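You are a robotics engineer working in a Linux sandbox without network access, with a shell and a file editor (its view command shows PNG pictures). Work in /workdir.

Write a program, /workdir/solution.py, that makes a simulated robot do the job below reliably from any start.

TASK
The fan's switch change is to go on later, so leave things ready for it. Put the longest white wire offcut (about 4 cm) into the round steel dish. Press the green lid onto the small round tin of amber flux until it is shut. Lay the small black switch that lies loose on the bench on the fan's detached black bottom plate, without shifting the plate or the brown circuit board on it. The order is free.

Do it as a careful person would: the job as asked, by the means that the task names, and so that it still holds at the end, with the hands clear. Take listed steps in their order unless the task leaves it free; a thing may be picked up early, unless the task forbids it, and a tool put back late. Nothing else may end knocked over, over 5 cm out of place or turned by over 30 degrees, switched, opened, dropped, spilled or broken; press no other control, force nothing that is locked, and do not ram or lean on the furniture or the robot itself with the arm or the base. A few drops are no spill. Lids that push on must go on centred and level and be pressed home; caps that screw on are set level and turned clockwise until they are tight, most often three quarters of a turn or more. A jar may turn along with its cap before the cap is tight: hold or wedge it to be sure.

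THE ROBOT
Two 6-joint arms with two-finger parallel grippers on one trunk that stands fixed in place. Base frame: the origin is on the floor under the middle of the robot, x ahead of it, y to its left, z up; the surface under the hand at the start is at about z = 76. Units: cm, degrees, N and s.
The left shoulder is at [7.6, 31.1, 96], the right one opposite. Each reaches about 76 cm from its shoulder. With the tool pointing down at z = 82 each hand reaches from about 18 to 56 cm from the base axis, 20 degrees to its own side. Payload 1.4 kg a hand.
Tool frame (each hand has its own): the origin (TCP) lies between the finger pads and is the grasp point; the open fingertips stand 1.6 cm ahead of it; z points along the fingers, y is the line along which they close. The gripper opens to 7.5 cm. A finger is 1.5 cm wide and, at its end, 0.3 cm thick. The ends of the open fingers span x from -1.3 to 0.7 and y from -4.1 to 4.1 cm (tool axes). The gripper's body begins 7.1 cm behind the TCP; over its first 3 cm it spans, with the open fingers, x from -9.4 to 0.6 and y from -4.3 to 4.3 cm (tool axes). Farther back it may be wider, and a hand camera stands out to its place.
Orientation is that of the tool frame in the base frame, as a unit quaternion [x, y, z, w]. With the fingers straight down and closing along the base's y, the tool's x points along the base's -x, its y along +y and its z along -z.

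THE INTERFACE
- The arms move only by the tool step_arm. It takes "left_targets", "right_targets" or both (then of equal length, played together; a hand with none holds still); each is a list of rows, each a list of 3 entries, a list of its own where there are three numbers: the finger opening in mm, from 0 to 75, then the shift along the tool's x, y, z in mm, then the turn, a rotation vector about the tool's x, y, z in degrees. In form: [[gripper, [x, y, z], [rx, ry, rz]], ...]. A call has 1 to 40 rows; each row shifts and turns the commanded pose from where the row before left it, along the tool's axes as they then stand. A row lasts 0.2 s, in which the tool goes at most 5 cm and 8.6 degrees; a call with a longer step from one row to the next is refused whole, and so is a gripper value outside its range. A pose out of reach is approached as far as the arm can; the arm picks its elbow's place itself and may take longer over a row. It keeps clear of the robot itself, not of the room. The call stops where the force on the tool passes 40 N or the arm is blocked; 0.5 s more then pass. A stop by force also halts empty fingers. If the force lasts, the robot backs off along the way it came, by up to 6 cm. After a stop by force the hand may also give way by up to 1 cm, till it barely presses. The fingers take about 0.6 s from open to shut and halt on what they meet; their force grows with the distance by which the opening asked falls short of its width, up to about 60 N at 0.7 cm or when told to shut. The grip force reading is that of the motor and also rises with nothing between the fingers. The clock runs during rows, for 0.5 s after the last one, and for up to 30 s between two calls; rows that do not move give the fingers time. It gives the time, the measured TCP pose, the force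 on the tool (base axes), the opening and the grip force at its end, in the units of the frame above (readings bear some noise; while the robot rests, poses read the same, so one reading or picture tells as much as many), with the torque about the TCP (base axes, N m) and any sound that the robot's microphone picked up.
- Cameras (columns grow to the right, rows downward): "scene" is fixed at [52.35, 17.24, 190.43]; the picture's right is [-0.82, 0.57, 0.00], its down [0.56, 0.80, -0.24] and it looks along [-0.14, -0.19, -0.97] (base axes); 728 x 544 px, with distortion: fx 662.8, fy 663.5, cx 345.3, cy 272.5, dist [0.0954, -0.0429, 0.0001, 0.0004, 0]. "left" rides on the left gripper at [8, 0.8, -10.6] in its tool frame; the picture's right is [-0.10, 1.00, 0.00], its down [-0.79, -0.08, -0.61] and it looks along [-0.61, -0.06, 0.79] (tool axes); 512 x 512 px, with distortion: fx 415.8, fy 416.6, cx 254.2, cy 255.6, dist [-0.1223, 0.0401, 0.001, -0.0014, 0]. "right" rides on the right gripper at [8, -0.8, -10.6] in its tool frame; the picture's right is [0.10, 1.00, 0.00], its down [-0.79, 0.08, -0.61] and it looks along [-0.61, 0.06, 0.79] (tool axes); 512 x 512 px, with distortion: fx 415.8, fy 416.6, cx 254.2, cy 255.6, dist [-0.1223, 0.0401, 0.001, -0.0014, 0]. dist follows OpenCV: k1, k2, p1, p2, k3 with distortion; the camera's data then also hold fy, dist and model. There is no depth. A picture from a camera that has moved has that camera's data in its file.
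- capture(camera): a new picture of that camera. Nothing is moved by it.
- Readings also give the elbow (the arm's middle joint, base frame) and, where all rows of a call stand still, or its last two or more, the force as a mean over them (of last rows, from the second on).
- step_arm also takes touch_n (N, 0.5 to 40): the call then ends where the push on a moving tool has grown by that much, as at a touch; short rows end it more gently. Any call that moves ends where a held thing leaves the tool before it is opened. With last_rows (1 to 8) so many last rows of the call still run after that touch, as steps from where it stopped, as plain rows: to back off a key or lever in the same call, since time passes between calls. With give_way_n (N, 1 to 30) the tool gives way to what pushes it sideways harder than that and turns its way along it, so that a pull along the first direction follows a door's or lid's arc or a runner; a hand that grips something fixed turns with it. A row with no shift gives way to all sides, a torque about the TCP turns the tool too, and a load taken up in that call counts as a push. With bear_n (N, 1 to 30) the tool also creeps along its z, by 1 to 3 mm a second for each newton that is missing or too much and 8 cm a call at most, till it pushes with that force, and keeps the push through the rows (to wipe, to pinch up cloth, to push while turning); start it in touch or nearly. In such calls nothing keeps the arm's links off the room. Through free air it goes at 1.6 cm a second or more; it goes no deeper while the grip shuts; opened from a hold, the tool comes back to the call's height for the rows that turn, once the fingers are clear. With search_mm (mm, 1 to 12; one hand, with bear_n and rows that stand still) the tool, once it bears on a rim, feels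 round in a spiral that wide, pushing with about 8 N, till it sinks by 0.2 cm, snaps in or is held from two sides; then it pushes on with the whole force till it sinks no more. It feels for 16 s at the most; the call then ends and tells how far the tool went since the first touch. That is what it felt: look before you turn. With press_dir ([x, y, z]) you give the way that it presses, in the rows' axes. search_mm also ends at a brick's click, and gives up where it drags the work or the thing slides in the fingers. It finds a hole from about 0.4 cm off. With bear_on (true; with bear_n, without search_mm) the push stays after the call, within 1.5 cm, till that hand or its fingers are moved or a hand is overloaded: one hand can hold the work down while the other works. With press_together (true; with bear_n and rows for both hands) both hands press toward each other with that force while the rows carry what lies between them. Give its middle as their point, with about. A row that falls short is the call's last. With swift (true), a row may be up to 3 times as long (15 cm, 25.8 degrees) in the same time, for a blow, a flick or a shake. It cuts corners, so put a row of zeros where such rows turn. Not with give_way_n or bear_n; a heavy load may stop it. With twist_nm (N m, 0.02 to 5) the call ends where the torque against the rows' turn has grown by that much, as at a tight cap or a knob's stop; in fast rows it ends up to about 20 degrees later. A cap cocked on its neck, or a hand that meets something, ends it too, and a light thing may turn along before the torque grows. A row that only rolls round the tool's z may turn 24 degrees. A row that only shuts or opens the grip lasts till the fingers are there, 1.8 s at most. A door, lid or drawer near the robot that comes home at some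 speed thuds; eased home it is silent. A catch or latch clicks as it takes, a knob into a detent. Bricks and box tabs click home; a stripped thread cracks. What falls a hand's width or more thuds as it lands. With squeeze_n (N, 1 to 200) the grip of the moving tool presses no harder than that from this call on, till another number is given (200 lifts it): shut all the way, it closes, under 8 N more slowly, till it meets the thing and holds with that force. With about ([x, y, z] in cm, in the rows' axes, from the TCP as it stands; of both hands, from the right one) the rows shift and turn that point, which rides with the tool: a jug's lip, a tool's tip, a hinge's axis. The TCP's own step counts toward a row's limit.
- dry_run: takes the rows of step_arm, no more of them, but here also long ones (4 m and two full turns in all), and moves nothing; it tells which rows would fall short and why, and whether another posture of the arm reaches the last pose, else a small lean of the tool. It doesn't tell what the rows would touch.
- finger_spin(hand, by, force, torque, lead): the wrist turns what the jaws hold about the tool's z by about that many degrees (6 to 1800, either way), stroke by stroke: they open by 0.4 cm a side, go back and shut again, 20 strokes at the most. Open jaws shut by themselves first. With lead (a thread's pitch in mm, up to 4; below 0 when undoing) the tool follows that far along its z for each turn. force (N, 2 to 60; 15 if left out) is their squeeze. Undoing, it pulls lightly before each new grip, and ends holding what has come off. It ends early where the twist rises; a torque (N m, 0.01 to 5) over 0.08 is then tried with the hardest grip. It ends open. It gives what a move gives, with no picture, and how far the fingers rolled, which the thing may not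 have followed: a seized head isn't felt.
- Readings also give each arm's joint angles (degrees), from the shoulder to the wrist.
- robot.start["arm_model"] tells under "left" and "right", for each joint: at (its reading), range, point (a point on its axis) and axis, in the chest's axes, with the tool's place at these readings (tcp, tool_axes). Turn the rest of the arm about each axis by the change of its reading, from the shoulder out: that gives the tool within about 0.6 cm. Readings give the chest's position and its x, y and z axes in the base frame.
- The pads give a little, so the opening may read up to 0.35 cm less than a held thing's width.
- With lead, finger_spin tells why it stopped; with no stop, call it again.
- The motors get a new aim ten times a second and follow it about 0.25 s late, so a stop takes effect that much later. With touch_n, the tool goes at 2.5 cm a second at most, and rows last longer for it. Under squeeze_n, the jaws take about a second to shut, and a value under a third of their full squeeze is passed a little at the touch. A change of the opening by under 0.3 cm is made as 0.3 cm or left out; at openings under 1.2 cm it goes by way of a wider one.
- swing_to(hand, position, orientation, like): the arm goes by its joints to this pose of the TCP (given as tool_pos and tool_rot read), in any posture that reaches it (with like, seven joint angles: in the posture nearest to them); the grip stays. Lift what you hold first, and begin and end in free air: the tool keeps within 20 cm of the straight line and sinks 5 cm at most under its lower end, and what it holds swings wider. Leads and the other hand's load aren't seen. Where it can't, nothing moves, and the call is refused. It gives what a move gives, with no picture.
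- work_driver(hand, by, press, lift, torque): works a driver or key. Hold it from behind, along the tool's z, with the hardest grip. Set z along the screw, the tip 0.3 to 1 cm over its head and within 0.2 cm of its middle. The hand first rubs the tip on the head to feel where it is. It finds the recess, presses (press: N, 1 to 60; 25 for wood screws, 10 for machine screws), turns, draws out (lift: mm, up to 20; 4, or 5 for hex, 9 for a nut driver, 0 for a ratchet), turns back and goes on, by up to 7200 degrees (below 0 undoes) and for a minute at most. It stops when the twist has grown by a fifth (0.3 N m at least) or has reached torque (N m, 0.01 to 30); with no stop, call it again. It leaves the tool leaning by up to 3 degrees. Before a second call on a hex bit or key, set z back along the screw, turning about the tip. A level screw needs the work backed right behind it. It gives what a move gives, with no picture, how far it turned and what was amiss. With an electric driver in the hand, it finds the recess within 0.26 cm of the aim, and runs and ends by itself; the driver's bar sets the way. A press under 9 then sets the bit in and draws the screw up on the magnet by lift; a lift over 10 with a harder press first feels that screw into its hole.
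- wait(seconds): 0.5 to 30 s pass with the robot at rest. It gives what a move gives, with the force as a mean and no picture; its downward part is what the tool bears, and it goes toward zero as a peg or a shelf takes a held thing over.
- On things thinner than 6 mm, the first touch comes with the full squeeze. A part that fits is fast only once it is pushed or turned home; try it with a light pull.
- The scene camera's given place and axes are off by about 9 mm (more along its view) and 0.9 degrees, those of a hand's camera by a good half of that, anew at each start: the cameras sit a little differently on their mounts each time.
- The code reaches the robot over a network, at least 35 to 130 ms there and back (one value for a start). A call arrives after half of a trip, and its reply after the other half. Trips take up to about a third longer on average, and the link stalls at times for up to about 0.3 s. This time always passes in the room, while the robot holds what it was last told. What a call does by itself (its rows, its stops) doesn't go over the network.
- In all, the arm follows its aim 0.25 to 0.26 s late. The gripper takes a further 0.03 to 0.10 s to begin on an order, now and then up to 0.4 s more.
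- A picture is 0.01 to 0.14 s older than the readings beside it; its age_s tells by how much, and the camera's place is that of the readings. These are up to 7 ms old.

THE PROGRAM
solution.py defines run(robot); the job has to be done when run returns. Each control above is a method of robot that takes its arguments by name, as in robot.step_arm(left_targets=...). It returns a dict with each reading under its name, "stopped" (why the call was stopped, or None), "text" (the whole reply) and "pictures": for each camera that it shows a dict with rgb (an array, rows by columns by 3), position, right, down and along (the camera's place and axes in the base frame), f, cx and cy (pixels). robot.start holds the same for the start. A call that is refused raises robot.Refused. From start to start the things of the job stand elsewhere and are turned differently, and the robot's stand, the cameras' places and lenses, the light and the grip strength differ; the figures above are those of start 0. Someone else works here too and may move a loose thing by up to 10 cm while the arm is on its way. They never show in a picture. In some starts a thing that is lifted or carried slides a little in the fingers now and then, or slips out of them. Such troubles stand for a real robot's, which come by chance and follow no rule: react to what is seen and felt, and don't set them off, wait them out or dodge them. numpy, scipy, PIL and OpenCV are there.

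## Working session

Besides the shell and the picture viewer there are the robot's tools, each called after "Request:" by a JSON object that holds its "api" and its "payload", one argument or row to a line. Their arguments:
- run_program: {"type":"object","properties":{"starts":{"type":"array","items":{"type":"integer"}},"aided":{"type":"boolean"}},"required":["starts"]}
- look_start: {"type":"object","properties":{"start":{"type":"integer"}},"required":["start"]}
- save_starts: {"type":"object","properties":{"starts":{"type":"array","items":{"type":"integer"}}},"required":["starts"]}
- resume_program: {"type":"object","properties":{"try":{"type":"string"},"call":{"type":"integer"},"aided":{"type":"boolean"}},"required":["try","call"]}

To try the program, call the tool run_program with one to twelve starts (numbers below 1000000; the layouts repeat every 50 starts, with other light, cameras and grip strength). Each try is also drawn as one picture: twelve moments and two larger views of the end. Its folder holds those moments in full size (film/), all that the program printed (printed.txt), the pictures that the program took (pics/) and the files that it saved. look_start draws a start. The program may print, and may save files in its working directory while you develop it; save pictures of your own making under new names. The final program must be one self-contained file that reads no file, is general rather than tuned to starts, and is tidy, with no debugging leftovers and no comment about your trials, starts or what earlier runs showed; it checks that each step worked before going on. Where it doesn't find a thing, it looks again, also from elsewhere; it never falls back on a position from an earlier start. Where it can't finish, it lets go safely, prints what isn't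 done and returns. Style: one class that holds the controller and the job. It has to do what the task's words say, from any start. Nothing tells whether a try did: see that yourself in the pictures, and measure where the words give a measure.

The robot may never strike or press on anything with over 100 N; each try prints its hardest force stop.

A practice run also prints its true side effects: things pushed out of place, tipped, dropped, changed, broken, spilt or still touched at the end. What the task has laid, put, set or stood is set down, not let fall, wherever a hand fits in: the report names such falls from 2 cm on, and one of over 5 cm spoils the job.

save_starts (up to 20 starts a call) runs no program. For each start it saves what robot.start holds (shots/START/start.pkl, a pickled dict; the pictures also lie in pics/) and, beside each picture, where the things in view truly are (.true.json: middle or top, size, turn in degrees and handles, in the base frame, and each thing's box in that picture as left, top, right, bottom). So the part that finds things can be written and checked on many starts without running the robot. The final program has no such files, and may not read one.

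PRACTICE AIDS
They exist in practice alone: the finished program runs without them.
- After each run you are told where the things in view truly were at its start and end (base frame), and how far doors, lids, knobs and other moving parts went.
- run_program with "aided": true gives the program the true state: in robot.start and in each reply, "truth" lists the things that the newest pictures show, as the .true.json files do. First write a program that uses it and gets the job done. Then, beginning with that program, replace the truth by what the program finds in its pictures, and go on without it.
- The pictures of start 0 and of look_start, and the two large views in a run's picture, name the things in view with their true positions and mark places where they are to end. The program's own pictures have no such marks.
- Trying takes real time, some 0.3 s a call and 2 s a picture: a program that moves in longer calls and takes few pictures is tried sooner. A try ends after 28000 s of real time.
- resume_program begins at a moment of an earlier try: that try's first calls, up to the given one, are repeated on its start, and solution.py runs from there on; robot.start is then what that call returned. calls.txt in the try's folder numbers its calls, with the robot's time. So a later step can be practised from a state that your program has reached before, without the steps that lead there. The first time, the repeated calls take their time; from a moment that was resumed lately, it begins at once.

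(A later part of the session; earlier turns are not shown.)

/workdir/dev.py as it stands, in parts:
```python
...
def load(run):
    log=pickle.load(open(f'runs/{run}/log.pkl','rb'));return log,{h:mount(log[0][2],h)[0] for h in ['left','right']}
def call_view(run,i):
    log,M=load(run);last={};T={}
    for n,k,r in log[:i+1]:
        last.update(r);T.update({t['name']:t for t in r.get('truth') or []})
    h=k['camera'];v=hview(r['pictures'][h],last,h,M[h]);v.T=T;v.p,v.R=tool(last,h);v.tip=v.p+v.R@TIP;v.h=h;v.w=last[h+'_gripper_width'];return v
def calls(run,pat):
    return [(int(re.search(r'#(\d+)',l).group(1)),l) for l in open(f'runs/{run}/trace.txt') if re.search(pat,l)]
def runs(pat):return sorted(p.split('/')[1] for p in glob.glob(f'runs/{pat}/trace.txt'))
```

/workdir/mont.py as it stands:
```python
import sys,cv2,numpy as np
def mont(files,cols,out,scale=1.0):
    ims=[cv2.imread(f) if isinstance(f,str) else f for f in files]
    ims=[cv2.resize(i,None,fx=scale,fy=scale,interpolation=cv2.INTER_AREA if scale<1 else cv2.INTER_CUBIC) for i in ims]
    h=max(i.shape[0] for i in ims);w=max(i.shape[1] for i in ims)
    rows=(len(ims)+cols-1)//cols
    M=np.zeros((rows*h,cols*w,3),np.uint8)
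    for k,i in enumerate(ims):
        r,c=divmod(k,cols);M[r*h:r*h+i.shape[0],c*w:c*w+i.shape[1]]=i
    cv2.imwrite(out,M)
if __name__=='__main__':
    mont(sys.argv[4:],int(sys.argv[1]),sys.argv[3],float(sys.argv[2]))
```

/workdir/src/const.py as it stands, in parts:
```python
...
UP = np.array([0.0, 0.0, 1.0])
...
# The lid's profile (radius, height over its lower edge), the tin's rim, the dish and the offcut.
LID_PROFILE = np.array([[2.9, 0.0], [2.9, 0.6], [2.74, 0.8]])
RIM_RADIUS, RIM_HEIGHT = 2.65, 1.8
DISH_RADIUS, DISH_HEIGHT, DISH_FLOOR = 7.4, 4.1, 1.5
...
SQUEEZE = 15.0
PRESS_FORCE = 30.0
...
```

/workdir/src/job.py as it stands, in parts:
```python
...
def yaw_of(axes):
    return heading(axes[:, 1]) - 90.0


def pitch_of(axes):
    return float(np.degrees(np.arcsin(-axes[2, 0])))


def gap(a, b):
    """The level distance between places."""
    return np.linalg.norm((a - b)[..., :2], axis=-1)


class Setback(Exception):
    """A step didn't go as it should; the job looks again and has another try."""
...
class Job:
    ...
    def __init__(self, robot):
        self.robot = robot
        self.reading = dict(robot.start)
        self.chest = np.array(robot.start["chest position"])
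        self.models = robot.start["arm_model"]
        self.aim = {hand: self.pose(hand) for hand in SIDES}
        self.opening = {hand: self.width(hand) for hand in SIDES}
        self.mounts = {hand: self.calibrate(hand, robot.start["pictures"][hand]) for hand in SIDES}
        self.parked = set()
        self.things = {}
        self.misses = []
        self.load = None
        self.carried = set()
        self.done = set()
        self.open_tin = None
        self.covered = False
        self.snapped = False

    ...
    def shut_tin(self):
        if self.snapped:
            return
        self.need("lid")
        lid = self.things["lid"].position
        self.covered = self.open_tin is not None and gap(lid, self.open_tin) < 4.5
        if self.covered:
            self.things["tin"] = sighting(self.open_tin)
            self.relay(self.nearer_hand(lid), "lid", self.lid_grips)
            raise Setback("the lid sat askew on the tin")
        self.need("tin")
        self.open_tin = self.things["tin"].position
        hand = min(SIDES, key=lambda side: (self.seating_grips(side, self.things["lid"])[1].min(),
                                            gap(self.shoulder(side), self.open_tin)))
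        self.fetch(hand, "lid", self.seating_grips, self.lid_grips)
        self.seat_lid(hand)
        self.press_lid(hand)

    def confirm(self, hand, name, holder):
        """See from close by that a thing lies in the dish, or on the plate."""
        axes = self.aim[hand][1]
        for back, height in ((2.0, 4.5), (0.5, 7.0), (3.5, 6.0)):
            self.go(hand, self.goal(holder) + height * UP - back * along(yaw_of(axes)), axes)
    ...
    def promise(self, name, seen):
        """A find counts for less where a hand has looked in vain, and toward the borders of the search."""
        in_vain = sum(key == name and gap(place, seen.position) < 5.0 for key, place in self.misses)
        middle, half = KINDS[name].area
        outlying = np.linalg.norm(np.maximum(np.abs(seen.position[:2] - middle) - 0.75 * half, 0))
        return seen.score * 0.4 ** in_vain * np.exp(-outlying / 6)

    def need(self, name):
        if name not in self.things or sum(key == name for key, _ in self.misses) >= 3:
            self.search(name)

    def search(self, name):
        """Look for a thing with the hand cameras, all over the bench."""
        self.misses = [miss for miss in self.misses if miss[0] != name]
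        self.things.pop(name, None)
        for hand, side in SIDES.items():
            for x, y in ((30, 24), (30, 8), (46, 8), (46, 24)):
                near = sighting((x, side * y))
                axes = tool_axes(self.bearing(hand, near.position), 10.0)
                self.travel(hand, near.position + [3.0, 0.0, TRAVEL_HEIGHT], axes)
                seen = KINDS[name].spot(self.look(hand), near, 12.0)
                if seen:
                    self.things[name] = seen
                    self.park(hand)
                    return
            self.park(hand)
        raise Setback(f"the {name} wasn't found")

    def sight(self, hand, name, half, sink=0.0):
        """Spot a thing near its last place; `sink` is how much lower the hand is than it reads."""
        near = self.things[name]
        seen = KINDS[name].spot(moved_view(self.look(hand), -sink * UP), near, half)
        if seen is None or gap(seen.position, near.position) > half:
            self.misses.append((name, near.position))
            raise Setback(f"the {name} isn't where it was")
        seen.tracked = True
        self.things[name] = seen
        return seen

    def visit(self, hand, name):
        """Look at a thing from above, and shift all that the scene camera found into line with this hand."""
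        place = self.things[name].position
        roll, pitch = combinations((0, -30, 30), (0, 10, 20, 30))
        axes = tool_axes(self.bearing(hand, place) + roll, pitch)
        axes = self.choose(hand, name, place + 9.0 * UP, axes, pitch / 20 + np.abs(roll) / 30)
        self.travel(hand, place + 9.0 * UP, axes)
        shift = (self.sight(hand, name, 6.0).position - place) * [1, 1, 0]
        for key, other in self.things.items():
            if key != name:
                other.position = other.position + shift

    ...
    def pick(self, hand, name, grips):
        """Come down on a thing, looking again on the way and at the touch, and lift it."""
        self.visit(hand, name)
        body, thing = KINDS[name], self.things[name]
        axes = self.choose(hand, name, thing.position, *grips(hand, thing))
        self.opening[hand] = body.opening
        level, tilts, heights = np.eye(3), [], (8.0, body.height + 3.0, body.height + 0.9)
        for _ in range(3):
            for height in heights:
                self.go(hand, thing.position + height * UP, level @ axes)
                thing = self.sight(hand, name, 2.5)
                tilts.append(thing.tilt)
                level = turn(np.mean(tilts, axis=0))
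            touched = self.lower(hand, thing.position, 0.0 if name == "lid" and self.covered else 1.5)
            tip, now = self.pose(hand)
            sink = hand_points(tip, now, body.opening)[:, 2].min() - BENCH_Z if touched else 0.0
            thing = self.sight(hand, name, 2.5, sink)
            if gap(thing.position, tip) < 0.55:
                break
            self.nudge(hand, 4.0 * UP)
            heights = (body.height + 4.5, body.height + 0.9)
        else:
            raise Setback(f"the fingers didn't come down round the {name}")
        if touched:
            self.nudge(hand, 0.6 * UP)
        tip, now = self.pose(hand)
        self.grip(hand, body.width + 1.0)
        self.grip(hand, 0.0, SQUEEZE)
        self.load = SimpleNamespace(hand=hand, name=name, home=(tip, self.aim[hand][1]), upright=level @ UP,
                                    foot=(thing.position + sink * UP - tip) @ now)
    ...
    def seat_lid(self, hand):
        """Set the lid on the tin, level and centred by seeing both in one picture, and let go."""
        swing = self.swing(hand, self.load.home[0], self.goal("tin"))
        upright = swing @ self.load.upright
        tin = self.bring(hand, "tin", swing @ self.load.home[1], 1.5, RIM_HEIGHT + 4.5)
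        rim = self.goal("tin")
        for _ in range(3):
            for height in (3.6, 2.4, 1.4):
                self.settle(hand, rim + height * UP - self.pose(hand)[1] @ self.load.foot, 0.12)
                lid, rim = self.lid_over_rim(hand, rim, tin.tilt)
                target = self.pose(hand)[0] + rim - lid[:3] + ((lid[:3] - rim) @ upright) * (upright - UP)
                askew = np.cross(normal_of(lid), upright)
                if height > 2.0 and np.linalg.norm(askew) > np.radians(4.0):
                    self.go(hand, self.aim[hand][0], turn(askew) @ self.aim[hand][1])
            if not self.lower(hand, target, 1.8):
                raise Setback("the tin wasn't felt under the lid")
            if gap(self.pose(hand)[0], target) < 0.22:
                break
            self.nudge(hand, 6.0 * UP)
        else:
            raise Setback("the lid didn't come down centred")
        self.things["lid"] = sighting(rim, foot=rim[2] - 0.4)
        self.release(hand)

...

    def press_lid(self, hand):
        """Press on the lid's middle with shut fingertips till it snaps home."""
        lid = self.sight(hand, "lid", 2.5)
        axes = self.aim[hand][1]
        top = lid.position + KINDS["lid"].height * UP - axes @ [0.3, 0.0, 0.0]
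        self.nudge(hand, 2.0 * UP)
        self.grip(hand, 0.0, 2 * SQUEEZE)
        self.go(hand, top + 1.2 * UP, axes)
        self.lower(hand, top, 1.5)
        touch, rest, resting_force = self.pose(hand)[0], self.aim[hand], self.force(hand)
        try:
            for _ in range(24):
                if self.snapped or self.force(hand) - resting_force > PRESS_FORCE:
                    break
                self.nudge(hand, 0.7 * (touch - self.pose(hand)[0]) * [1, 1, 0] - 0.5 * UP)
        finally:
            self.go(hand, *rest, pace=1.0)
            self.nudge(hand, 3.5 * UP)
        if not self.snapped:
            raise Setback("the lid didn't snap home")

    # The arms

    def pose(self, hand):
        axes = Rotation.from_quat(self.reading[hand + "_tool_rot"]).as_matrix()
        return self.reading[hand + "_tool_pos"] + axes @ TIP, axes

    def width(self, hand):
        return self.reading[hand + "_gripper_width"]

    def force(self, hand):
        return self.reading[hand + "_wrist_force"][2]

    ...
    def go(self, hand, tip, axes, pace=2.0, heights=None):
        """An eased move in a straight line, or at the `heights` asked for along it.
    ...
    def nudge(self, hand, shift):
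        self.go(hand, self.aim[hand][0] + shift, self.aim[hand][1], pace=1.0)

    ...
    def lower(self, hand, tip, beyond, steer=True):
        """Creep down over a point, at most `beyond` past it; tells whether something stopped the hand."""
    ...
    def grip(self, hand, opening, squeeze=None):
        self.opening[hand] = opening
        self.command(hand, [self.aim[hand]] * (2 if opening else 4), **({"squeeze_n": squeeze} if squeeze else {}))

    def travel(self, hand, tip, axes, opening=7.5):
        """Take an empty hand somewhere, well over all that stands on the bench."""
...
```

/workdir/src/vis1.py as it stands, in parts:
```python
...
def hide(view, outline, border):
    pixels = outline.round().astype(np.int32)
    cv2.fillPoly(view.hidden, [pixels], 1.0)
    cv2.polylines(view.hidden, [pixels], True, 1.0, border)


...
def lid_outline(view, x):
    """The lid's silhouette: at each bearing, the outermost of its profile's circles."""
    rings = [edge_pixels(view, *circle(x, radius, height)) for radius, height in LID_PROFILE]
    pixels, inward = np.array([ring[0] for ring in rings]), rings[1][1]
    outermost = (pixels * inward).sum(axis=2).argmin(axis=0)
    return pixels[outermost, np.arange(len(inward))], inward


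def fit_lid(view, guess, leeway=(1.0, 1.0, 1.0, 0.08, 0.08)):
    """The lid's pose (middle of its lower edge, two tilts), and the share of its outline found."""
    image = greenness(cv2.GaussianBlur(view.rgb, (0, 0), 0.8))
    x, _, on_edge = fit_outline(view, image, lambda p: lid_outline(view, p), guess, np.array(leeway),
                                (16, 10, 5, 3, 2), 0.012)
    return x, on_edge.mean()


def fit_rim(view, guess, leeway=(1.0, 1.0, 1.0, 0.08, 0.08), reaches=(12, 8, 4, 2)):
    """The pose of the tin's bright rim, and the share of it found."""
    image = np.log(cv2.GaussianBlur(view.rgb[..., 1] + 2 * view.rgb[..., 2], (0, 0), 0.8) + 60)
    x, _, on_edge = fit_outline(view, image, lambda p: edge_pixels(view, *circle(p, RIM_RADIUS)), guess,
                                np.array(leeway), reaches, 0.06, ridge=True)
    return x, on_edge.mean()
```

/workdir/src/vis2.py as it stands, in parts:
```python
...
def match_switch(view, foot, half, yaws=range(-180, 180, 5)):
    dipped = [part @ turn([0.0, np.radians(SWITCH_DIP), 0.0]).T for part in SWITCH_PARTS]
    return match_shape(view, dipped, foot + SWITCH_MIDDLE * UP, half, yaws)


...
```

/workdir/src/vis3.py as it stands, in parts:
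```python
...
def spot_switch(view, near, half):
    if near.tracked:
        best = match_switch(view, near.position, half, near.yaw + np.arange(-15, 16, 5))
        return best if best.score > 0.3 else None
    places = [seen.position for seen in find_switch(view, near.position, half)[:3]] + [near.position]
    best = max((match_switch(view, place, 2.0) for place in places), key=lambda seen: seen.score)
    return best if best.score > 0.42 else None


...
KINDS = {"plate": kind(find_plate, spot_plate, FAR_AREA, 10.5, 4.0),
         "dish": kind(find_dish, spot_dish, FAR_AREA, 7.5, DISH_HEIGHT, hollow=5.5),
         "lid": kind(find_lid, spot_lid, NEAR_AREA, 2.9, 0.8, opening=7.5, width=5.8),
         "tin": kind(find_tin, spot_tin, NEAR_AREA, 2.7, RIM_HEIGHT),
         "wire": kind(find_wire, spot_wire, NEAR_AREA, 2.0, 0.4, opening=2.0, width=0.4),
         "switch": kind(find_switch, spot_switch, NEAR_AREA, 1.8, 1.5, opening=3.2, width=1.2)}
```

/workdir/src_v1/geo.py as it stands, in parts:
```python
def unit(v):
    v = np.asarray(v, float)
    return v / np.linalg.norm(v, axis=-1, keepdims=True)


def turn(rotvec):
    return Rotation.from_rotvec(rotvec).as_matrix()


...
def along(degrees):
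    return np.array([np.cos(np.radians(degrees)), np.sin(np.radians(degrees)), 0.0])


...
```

View /workdir/v/a.png

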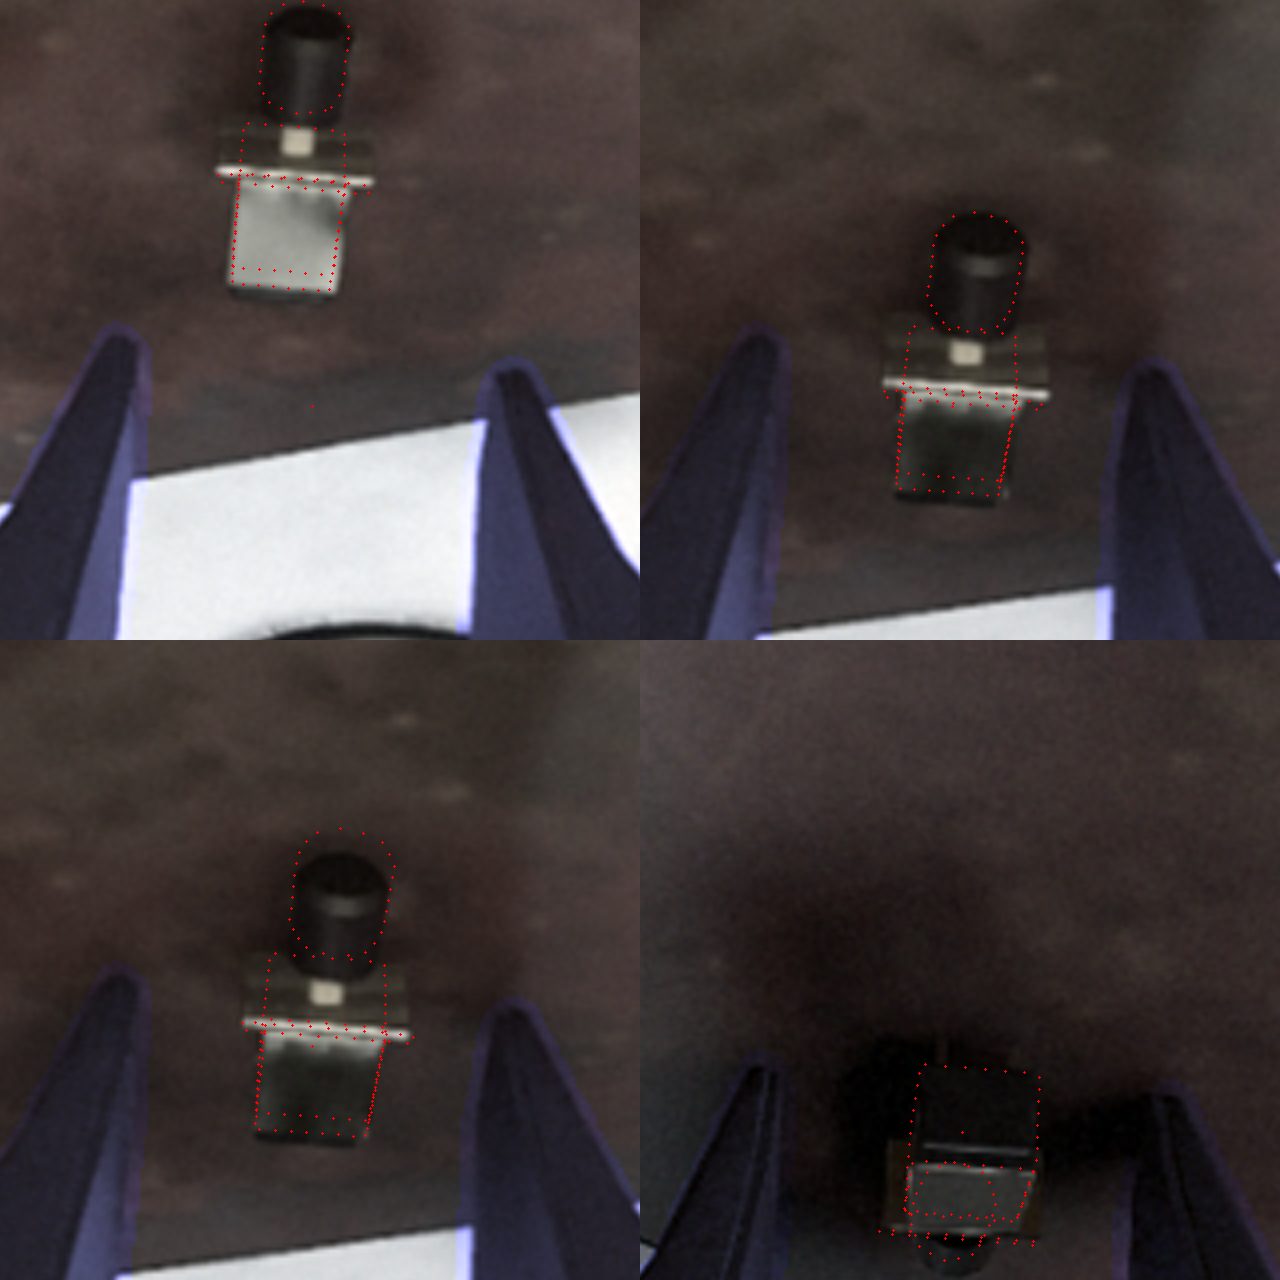

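```bash
cd /workdir && cat > t21.py <<'E'
from dev import *
def nums(s): return np.array([float(x) for x in re.findall(r'-?\d+\.?\d*(?:e-?\d+)?',s)])
for run in runs(sys.argv[1]):
    for i,l in calls(run,'lid_over_rim (left|right)'):
        a=re.findall(r'\[([^\]]*)\]',l); rim0,tilt,lid,rim=map(nums,a[:4]); true=nums(a[5])
        v=call_view(run,i); up=turn(tilt)@UP
        d=lid[:3]-rim; h=d@up; e=d-h*up-true*[1,1,0]; yaw=yaw_of(v.R)
        hide(v,lid_outline(v,lid)[0],7); x,f=fit_rim(v,np.r_[rim0,tilt[:2]],(0.4,0.4,0.3,0.01,0.01),(8,4,2))
        print(run,i,v.h[0],'pitch %2.0f h %.1f dh %+.2f along %+.2f across %+.2f found %.2f'%(pitch_of(v.R),h,h-(true[2]-1.3),e@along(yaw),e@along(yaw+90),f))
E
python3 t21.py '010*'; cat > t22.py <<'E'
from dev import *
for run in runs('010*'):
    o=[]
    for i,l in calls(run,r'sight \w+ switch 2.50')[:4]:
        v=call_view(run,i); p=np.array([float(x) for x in re.search(r'-> \[([^\]]*)\]',l).group(1).split()]); y=float(re.search(r'\] y(-?\d+)',l).group(1))
        o.append('%s/%.2f'%(re.search(r' s(0\.\d+)',l).group(1),max(match_switch(v,p+5*along(yaw_of(v.R)+a),2.5,y+np.arange(-15,16,5)).score for a in (-120,120))))
    print(run,*o)
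E
python3 t22.py
```

```text
010_start10 132 l pitch -3 h 3.6 dh -0.26 along +0.14 across +0.03 found 0.39
010_start10 135 l pitch -2 h 2.8 dh -0.20 along +0.14 across +0.04 found 0.35
010_start10 138 l pitch -2 h 1.4 dh -0.32 along +0.14 across +0.03 found 0.17
010_start10 246 l pitch -1 h 3.7 dh -0.27 along +0.12 across +0.04 found 0.40
010_start10 249 l pitch -1 h 2.6 dh -0.29 along +0.16 across -0.04 found 0.34
010_start10 302 l pitch -2 h 3.8 dh -0.20 along +0.19 across -0.01 found 0.38
010_start10 305 l pitch -1 h 2.6 dh -0.21 along +0.16 across -0.05 found 0.32
010_start10 358 l pitch -1 h 3.7 dh -0.29 along +0.13 across +0.01 found 0.42
010_start10 362 l pitch -0 h 2.5 dh -0.26 along +0.17 across -0.03 found 0.31
010_start10 364 l pitch -0 h 1.6 dh -0.33 along +0.14 across -0.04 found 0.22
010_start11 127 l pitch 13 h 3.6 dh -0.23 along +0.03 across +0.07 found 0.49
010_start11 130 l pitch 14 h 2.7 dh -0.23 along +0.15 across +0.11 found 0.43
010_start11 134 l pitch 15 h 1.6 dh -0.28 along +0.18 across +0.06 found 0.25
010_start3 127 l pitch  2 h 3.8 dh -0.25 along +0.10 across -0.04 found 0.49
010_start3 131 l pitch  3 h 2.6 dh -0.21 along +0.10 across -0.04 found 0.40
010_start3 133 l pitch  3 h 1.8 dh -0.09 along +0.05 across +0.01 found 0.34
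010_start4 137 l pitch  1 h 3.6 dh -0.24 along +0.12 across +0.07 found 0.42
010_start4 140 l pitch  2 h 2.7 dh -0.28 along +0.14 across -0.02 found 0.36
010_start4 143 l pitch  2 h 1.8 dh -0.19 along +0.05 across -0.02 found 0.28
010_start5 138 l pitch 15 h 3.7 dh -0.16 along +0.09 across +0.00 found 0.51
010_start5 141 l pitch 16 h 2.7 dh -0.11 along +0.11 across -0.05 found 0.42
010_start5 143 l pitch 16 h 2.0 dh +0.09 along +0.03 across +0.02 found 0.34
010_start9 169 r pitch  6 h 3.1 dh -0.22 along +0.13 across -0.03 found 0.51
010_start9 173 r pitch  6 h 2.5 dh -0.27 along +0.17 across +0.04 found 0.44
010_start9 176 r pitch  7 h 1.3 dh -0.28 along +0.21 across +0.01 found 0.30
010_start10 0.50/0.08 0.46/0.07 0.44/0.07 0.47/0.18
010_start11 0.56/0.10 0.57/0.10 0.49/0.10 0.37/0.10
010_start3 0.56/0.09 0.53/0.07 0.55/0.08 0.45/0.11
010_start4 0.56/0.05 0.50/0.06 0.48/0.07 0.46/0.11
010_start5 0.52/0.07 0.55/0.06 0.44/0.08 0.54/0.07
010_start9 0.48/0.17 0.48/0.16 0.46/0.14 0.42/0.14
```

```bash
cd /workdir && python3 - <<'E'
import json,glob
d=json.load(open(glob.glob('shots/0/**/*scene*.true.json',recursive=True)[0]))
for t in (d if isinstance(d,list) else d['things']):
    if 'flux' in t['name'] or 'new power' in t['name']: print({k:v for k,v in t.items() if k!='box'})
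E
cat > t23.py <<'E'
from dev import *
import dev
def nums(s): return np.array([float(x) for x in re.findall(r'-?\d+\.?\d*(?:e-?\d+)?',s)])
D=[]
for run in runs(sys.argv[1]):
    for i,l in calls(run,'lid_over_rim (left|right)'):
        a=re.findall(r'\[([^\]]*)\]',l); D.append((run,i,*map(nums,a[:4]),nums(a[5])))
P0=LID_PROFILE.copy()
for ls,rr in [(1,2.65),(0.985,2.65),(1,2.69),(.99,2.67)]:
    dev.LID_PROFILE=P0*[ls,1]; dev.RIM_RADIUS=rr; E=[]
    for run,i,rim0,tilt,lid,rim,true in D:
        v=call_view(run,i); up=turn(tilt)@UP
        lid,f0=fit_lid(v,np.r_[lid[:3],tilt[:2]],(0.5,0.5,0.3,0.08,0.08))
        hide(v,lid_outline(v,lid)[0],7); x,f=fit_rim(v,np.r_[rim0,tilt[:2]],(0.4,0.4,0.3,0.01,0.01),(8,4,2))
        d=lid[:3]-x[:3]; h=d@up; e=d-h*up-true*[1,1,0]; yaw=yaw_of(v.R)
        E.append([h-(true[2]-1.3),e@along(yaw),e@along(yaw+90),f0,f])
    print(ls,rr,np.mean(E,0),np.std(E,0))
E
python3 t23.py '010*'
```

```text
{'name': 'flux tin lid', 'centre': [33.8, -19.1, 76.4], 'size': [5.8, 5.8, 0.8], 'yaw': 85.0, 'tilt': 0, 'foot_top_z': [76.0, 76.8]}
{'name': 'flux tin', 'centre': [24.2, 2.9, 76.9], 'size': [5.4, 5.4, 1.8], 'yaw': 129.0, 'tilt': 0, 'foot_top_z': [76.0, 77.8]}
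{'name': 'new power switch', 'centre': [43.8, -2.9, 76.7], 'size': [1.6, 1.4, 1.2], 'yaw': 127.0, 'tilt': 16, 'foot_top_z': [75.9, 77.5]}
{'name': 'new power switch button', 'centre': [42.8, -1.6, 76.4], 'handles': [[42.6, -1.3, 76.3]], 'moves': 'slides', 'axis': [0.58, -0.77, 0.27], 'now': -0.0, 'shut_open': [0.0, 0.3]}
1 2.65 [-0.22  0.13  0.01  0.8   0.37] [0.08 0.05 0.04 0.03 0.09]
0.985 2.65 [-0.06 -0.    0.01  0.8   0.37] [0.08 0.06 0.04 0.03 0.08]
1 2.69 [-0.04  0.01  0.01  0.8   0.37] [0.09 0.06 0.04 0.03 0.09]
0.99 2.67 [-0.02 -0.02  0.02  0.8   0.37] [0.07 0.06 0.04 0.03 0.09]
```

```bash
cd /workdir && python3 - <<'E'
import re
def sub(f,a,b):
    s=open(f).read(); assert s.count(a)==1,(f,a,s.count(a)); open(f,'w').write(s.replace(a,b))
sub('src/const.py','[[2.9, 0.0], [2.9, 0.6], [2.74, 0.8]]','[[2.88, 0.0], [2.88, 0.6], [2.72, 0.8]]')
sub('src/const.py','RIM_HEIGHT = 2.65, 1.8','RIM_HEIGHT = 2.67, 1.8')
sub('src/vis3.py','best if best.score > 0.3 else None','best if best.score > 0.24 else None')
J='src/job.py'
sub(J,'''        in_vain = sum(key == name and gap(place, seen.position) < 5.0 for key, place in self.misses)
        middle, half = KINDS[name].area
        outlying = np.linalg.norm(np.maximum(np.abs(seen.position[:2] - middle) - 0.75 * half, 0))
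        return seen.score * 0.4 ** in_vain * np.exp(-outlying / 6)

    def need(self, name):
        if name not in self.things or sum(key == name for key, _ in self.misses) >= 3:
            self.search(name)
''','''        middle, half = KINDS[name].area
        outlying = np.linalg.norm(np.maximum(np.abs(seen.position[:2] - middle) - 0.75 * half, 0))
        return seen.score * 0.4 ** self.looks_in_vain(name, seen.position) * np.exp(-outlying / 6)

    def looks_in_vain(self, name, place):
        return sum(gap(missed, place) < 4.0 for missed in self.misses[name])

    def need(self, name):
        if name not in self.things or len(self.misses[name]) >= 3:
            self.search(name)
''')
sub(J,"self.misses = []","self.misses = {name: [] for name in KINDS}")
sub(J,"self.misses = [miss for miss in self.misses if miss[0] != name]","self.misses[name] = []")
sub(J,'''            self.misses.append((name, near.position))
            raise Setback(f"the {name} isn't where it was")
''','''            if not near.tracked:
                self.misses[name].append(near.position)
            raise Setback(f"the {name} isn't where it was")
''')
sub(J,'''        self.travel(hand, place + 9.0 * UP, axes)
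        shift = (self.sight(hand, name, 6.0).position - place) * [1, 1, 0]
''','''        back = 4.0 if self.looks_in_vain(name, place) else 1.0
        self.travel(hand, place + (8.0 + back) * slant(axes) - back * along(yaw_of(axes)), axes)
        shift = (self.sight(hand, name, 9.0).position - place) * [1, 1, 0]
''')
sub(J,'''def gap(a, b):''','''def slant(axes):
    """The way back along the fingers that rises by one."""
    return axes[:, 2] / axes[2, 2]


def gap(a, b):''')
sub(J,'''        level, tilts, heights = np.eye(3), [], (8.0, body.height + 3.0, body.height + 0.9)
        for _ in range(3):
            for height in heights:
                self.go(hand, thing.position + height * UP, level @ axes)
                thing = self.sight(hand, name, 2.5)
                tilts.append(thing.tilt)
                level = turn(np.mean(tilts, axis=0))
            touched = self.lower(hand, thing.position, 0.0 if name == "lid" and self.covered else 1.5)
''','''        level, tilts, sink, rises = np.eye(3), [], 0.0, (6.0, 2.1, 0.0)
        for _ in range(3):
            for rise in rises:
                self.go(hand, thing.position + (sink + body.height + 0.9) * UP + rise * slant(axes), level @ axes)
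                thing = self.sight(hand, name, 2.5, sink)
                tilts.append(thing.tilt)
                level = turn(np.mean(tilts, axis=0))
            touched = self.lower(hand, thing.position + sink * UP, 0.0 if name == "lid" and self.covered else 1.5)
''')
sub(J,"            heights = (body.height + 4.5, body.height + 0.9)\n","            rises = (3.6, 0.0)\n")
sub(J,"for height in (3.6, 2.4, 1.4):","for height in (3.6, 2.6, 1.8):")
s=open(J).read(); a=s.index('    def press_lid'); b=s.index('    # The arms')
s=s[:a]+'''    def press_lid(self, hand):
        """Press on the lid's middle with shut fingertips till it snaps home.

        A lid that lies off centre tips down where it overhangs, so it is first slid toward its high side.
        """
        lid, axes = self.sight(hand, "lid", 2.5), self.aim[hand][1]
        top = lid.position + KINDS["lid"].height * UP - axes @ [0.3, 0.0, 0.0]
        uphill = np.cross(UP, lid.tilt - self.things["tin"].tilt)
        self.nudge(hand, 2.0 * UP)
        self.grip(hand, 0.0, 2 * SQUEEZE)
        self.go(hand, top + 1.2 * UP, axes)
        self.lower(hand, top, 1.5)
        resting_force = self.force(hand)
        try:
            if np.linalg.norm(uphill) > np.radians(5.0):
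                centred = self.pose(hand)[0] + 0.8 * unit(uphill)
                for _ in range(5):
                    self.nudge(hand, 0.6 * (centred - self.pose(hand)[0]) * [1, 1, 0])
            touch = self.pose(hand)[0]
            for _ in range(24):
                if self.snapped or self.force(hand) - resting_force > PRESS_FORCE:
                    break
                self.nudge(hand, 0.7 * (touch - self.pose(hand)[0]) * [1, 1, 0] - 0.5 * UP)
        finally:
            self.go(hand, self.pose(hand)[0], axes, pace=1.0)
            self.nudge(hand, 3.5 * UP)

'''+s[b:]
open(J,'w').write(s)
sub(J,'''        self.seat_lid(hand)
        self.press_lid(hand)
''','''        self.seat_lid(hand)
        for _ in range(3):
            self.press_lid(hand)
            if self.snapped:
                return
        raise Setback("the lid didn't snap home")
''')
E
./build.sh dev; echo ok
```

```text
ok
```

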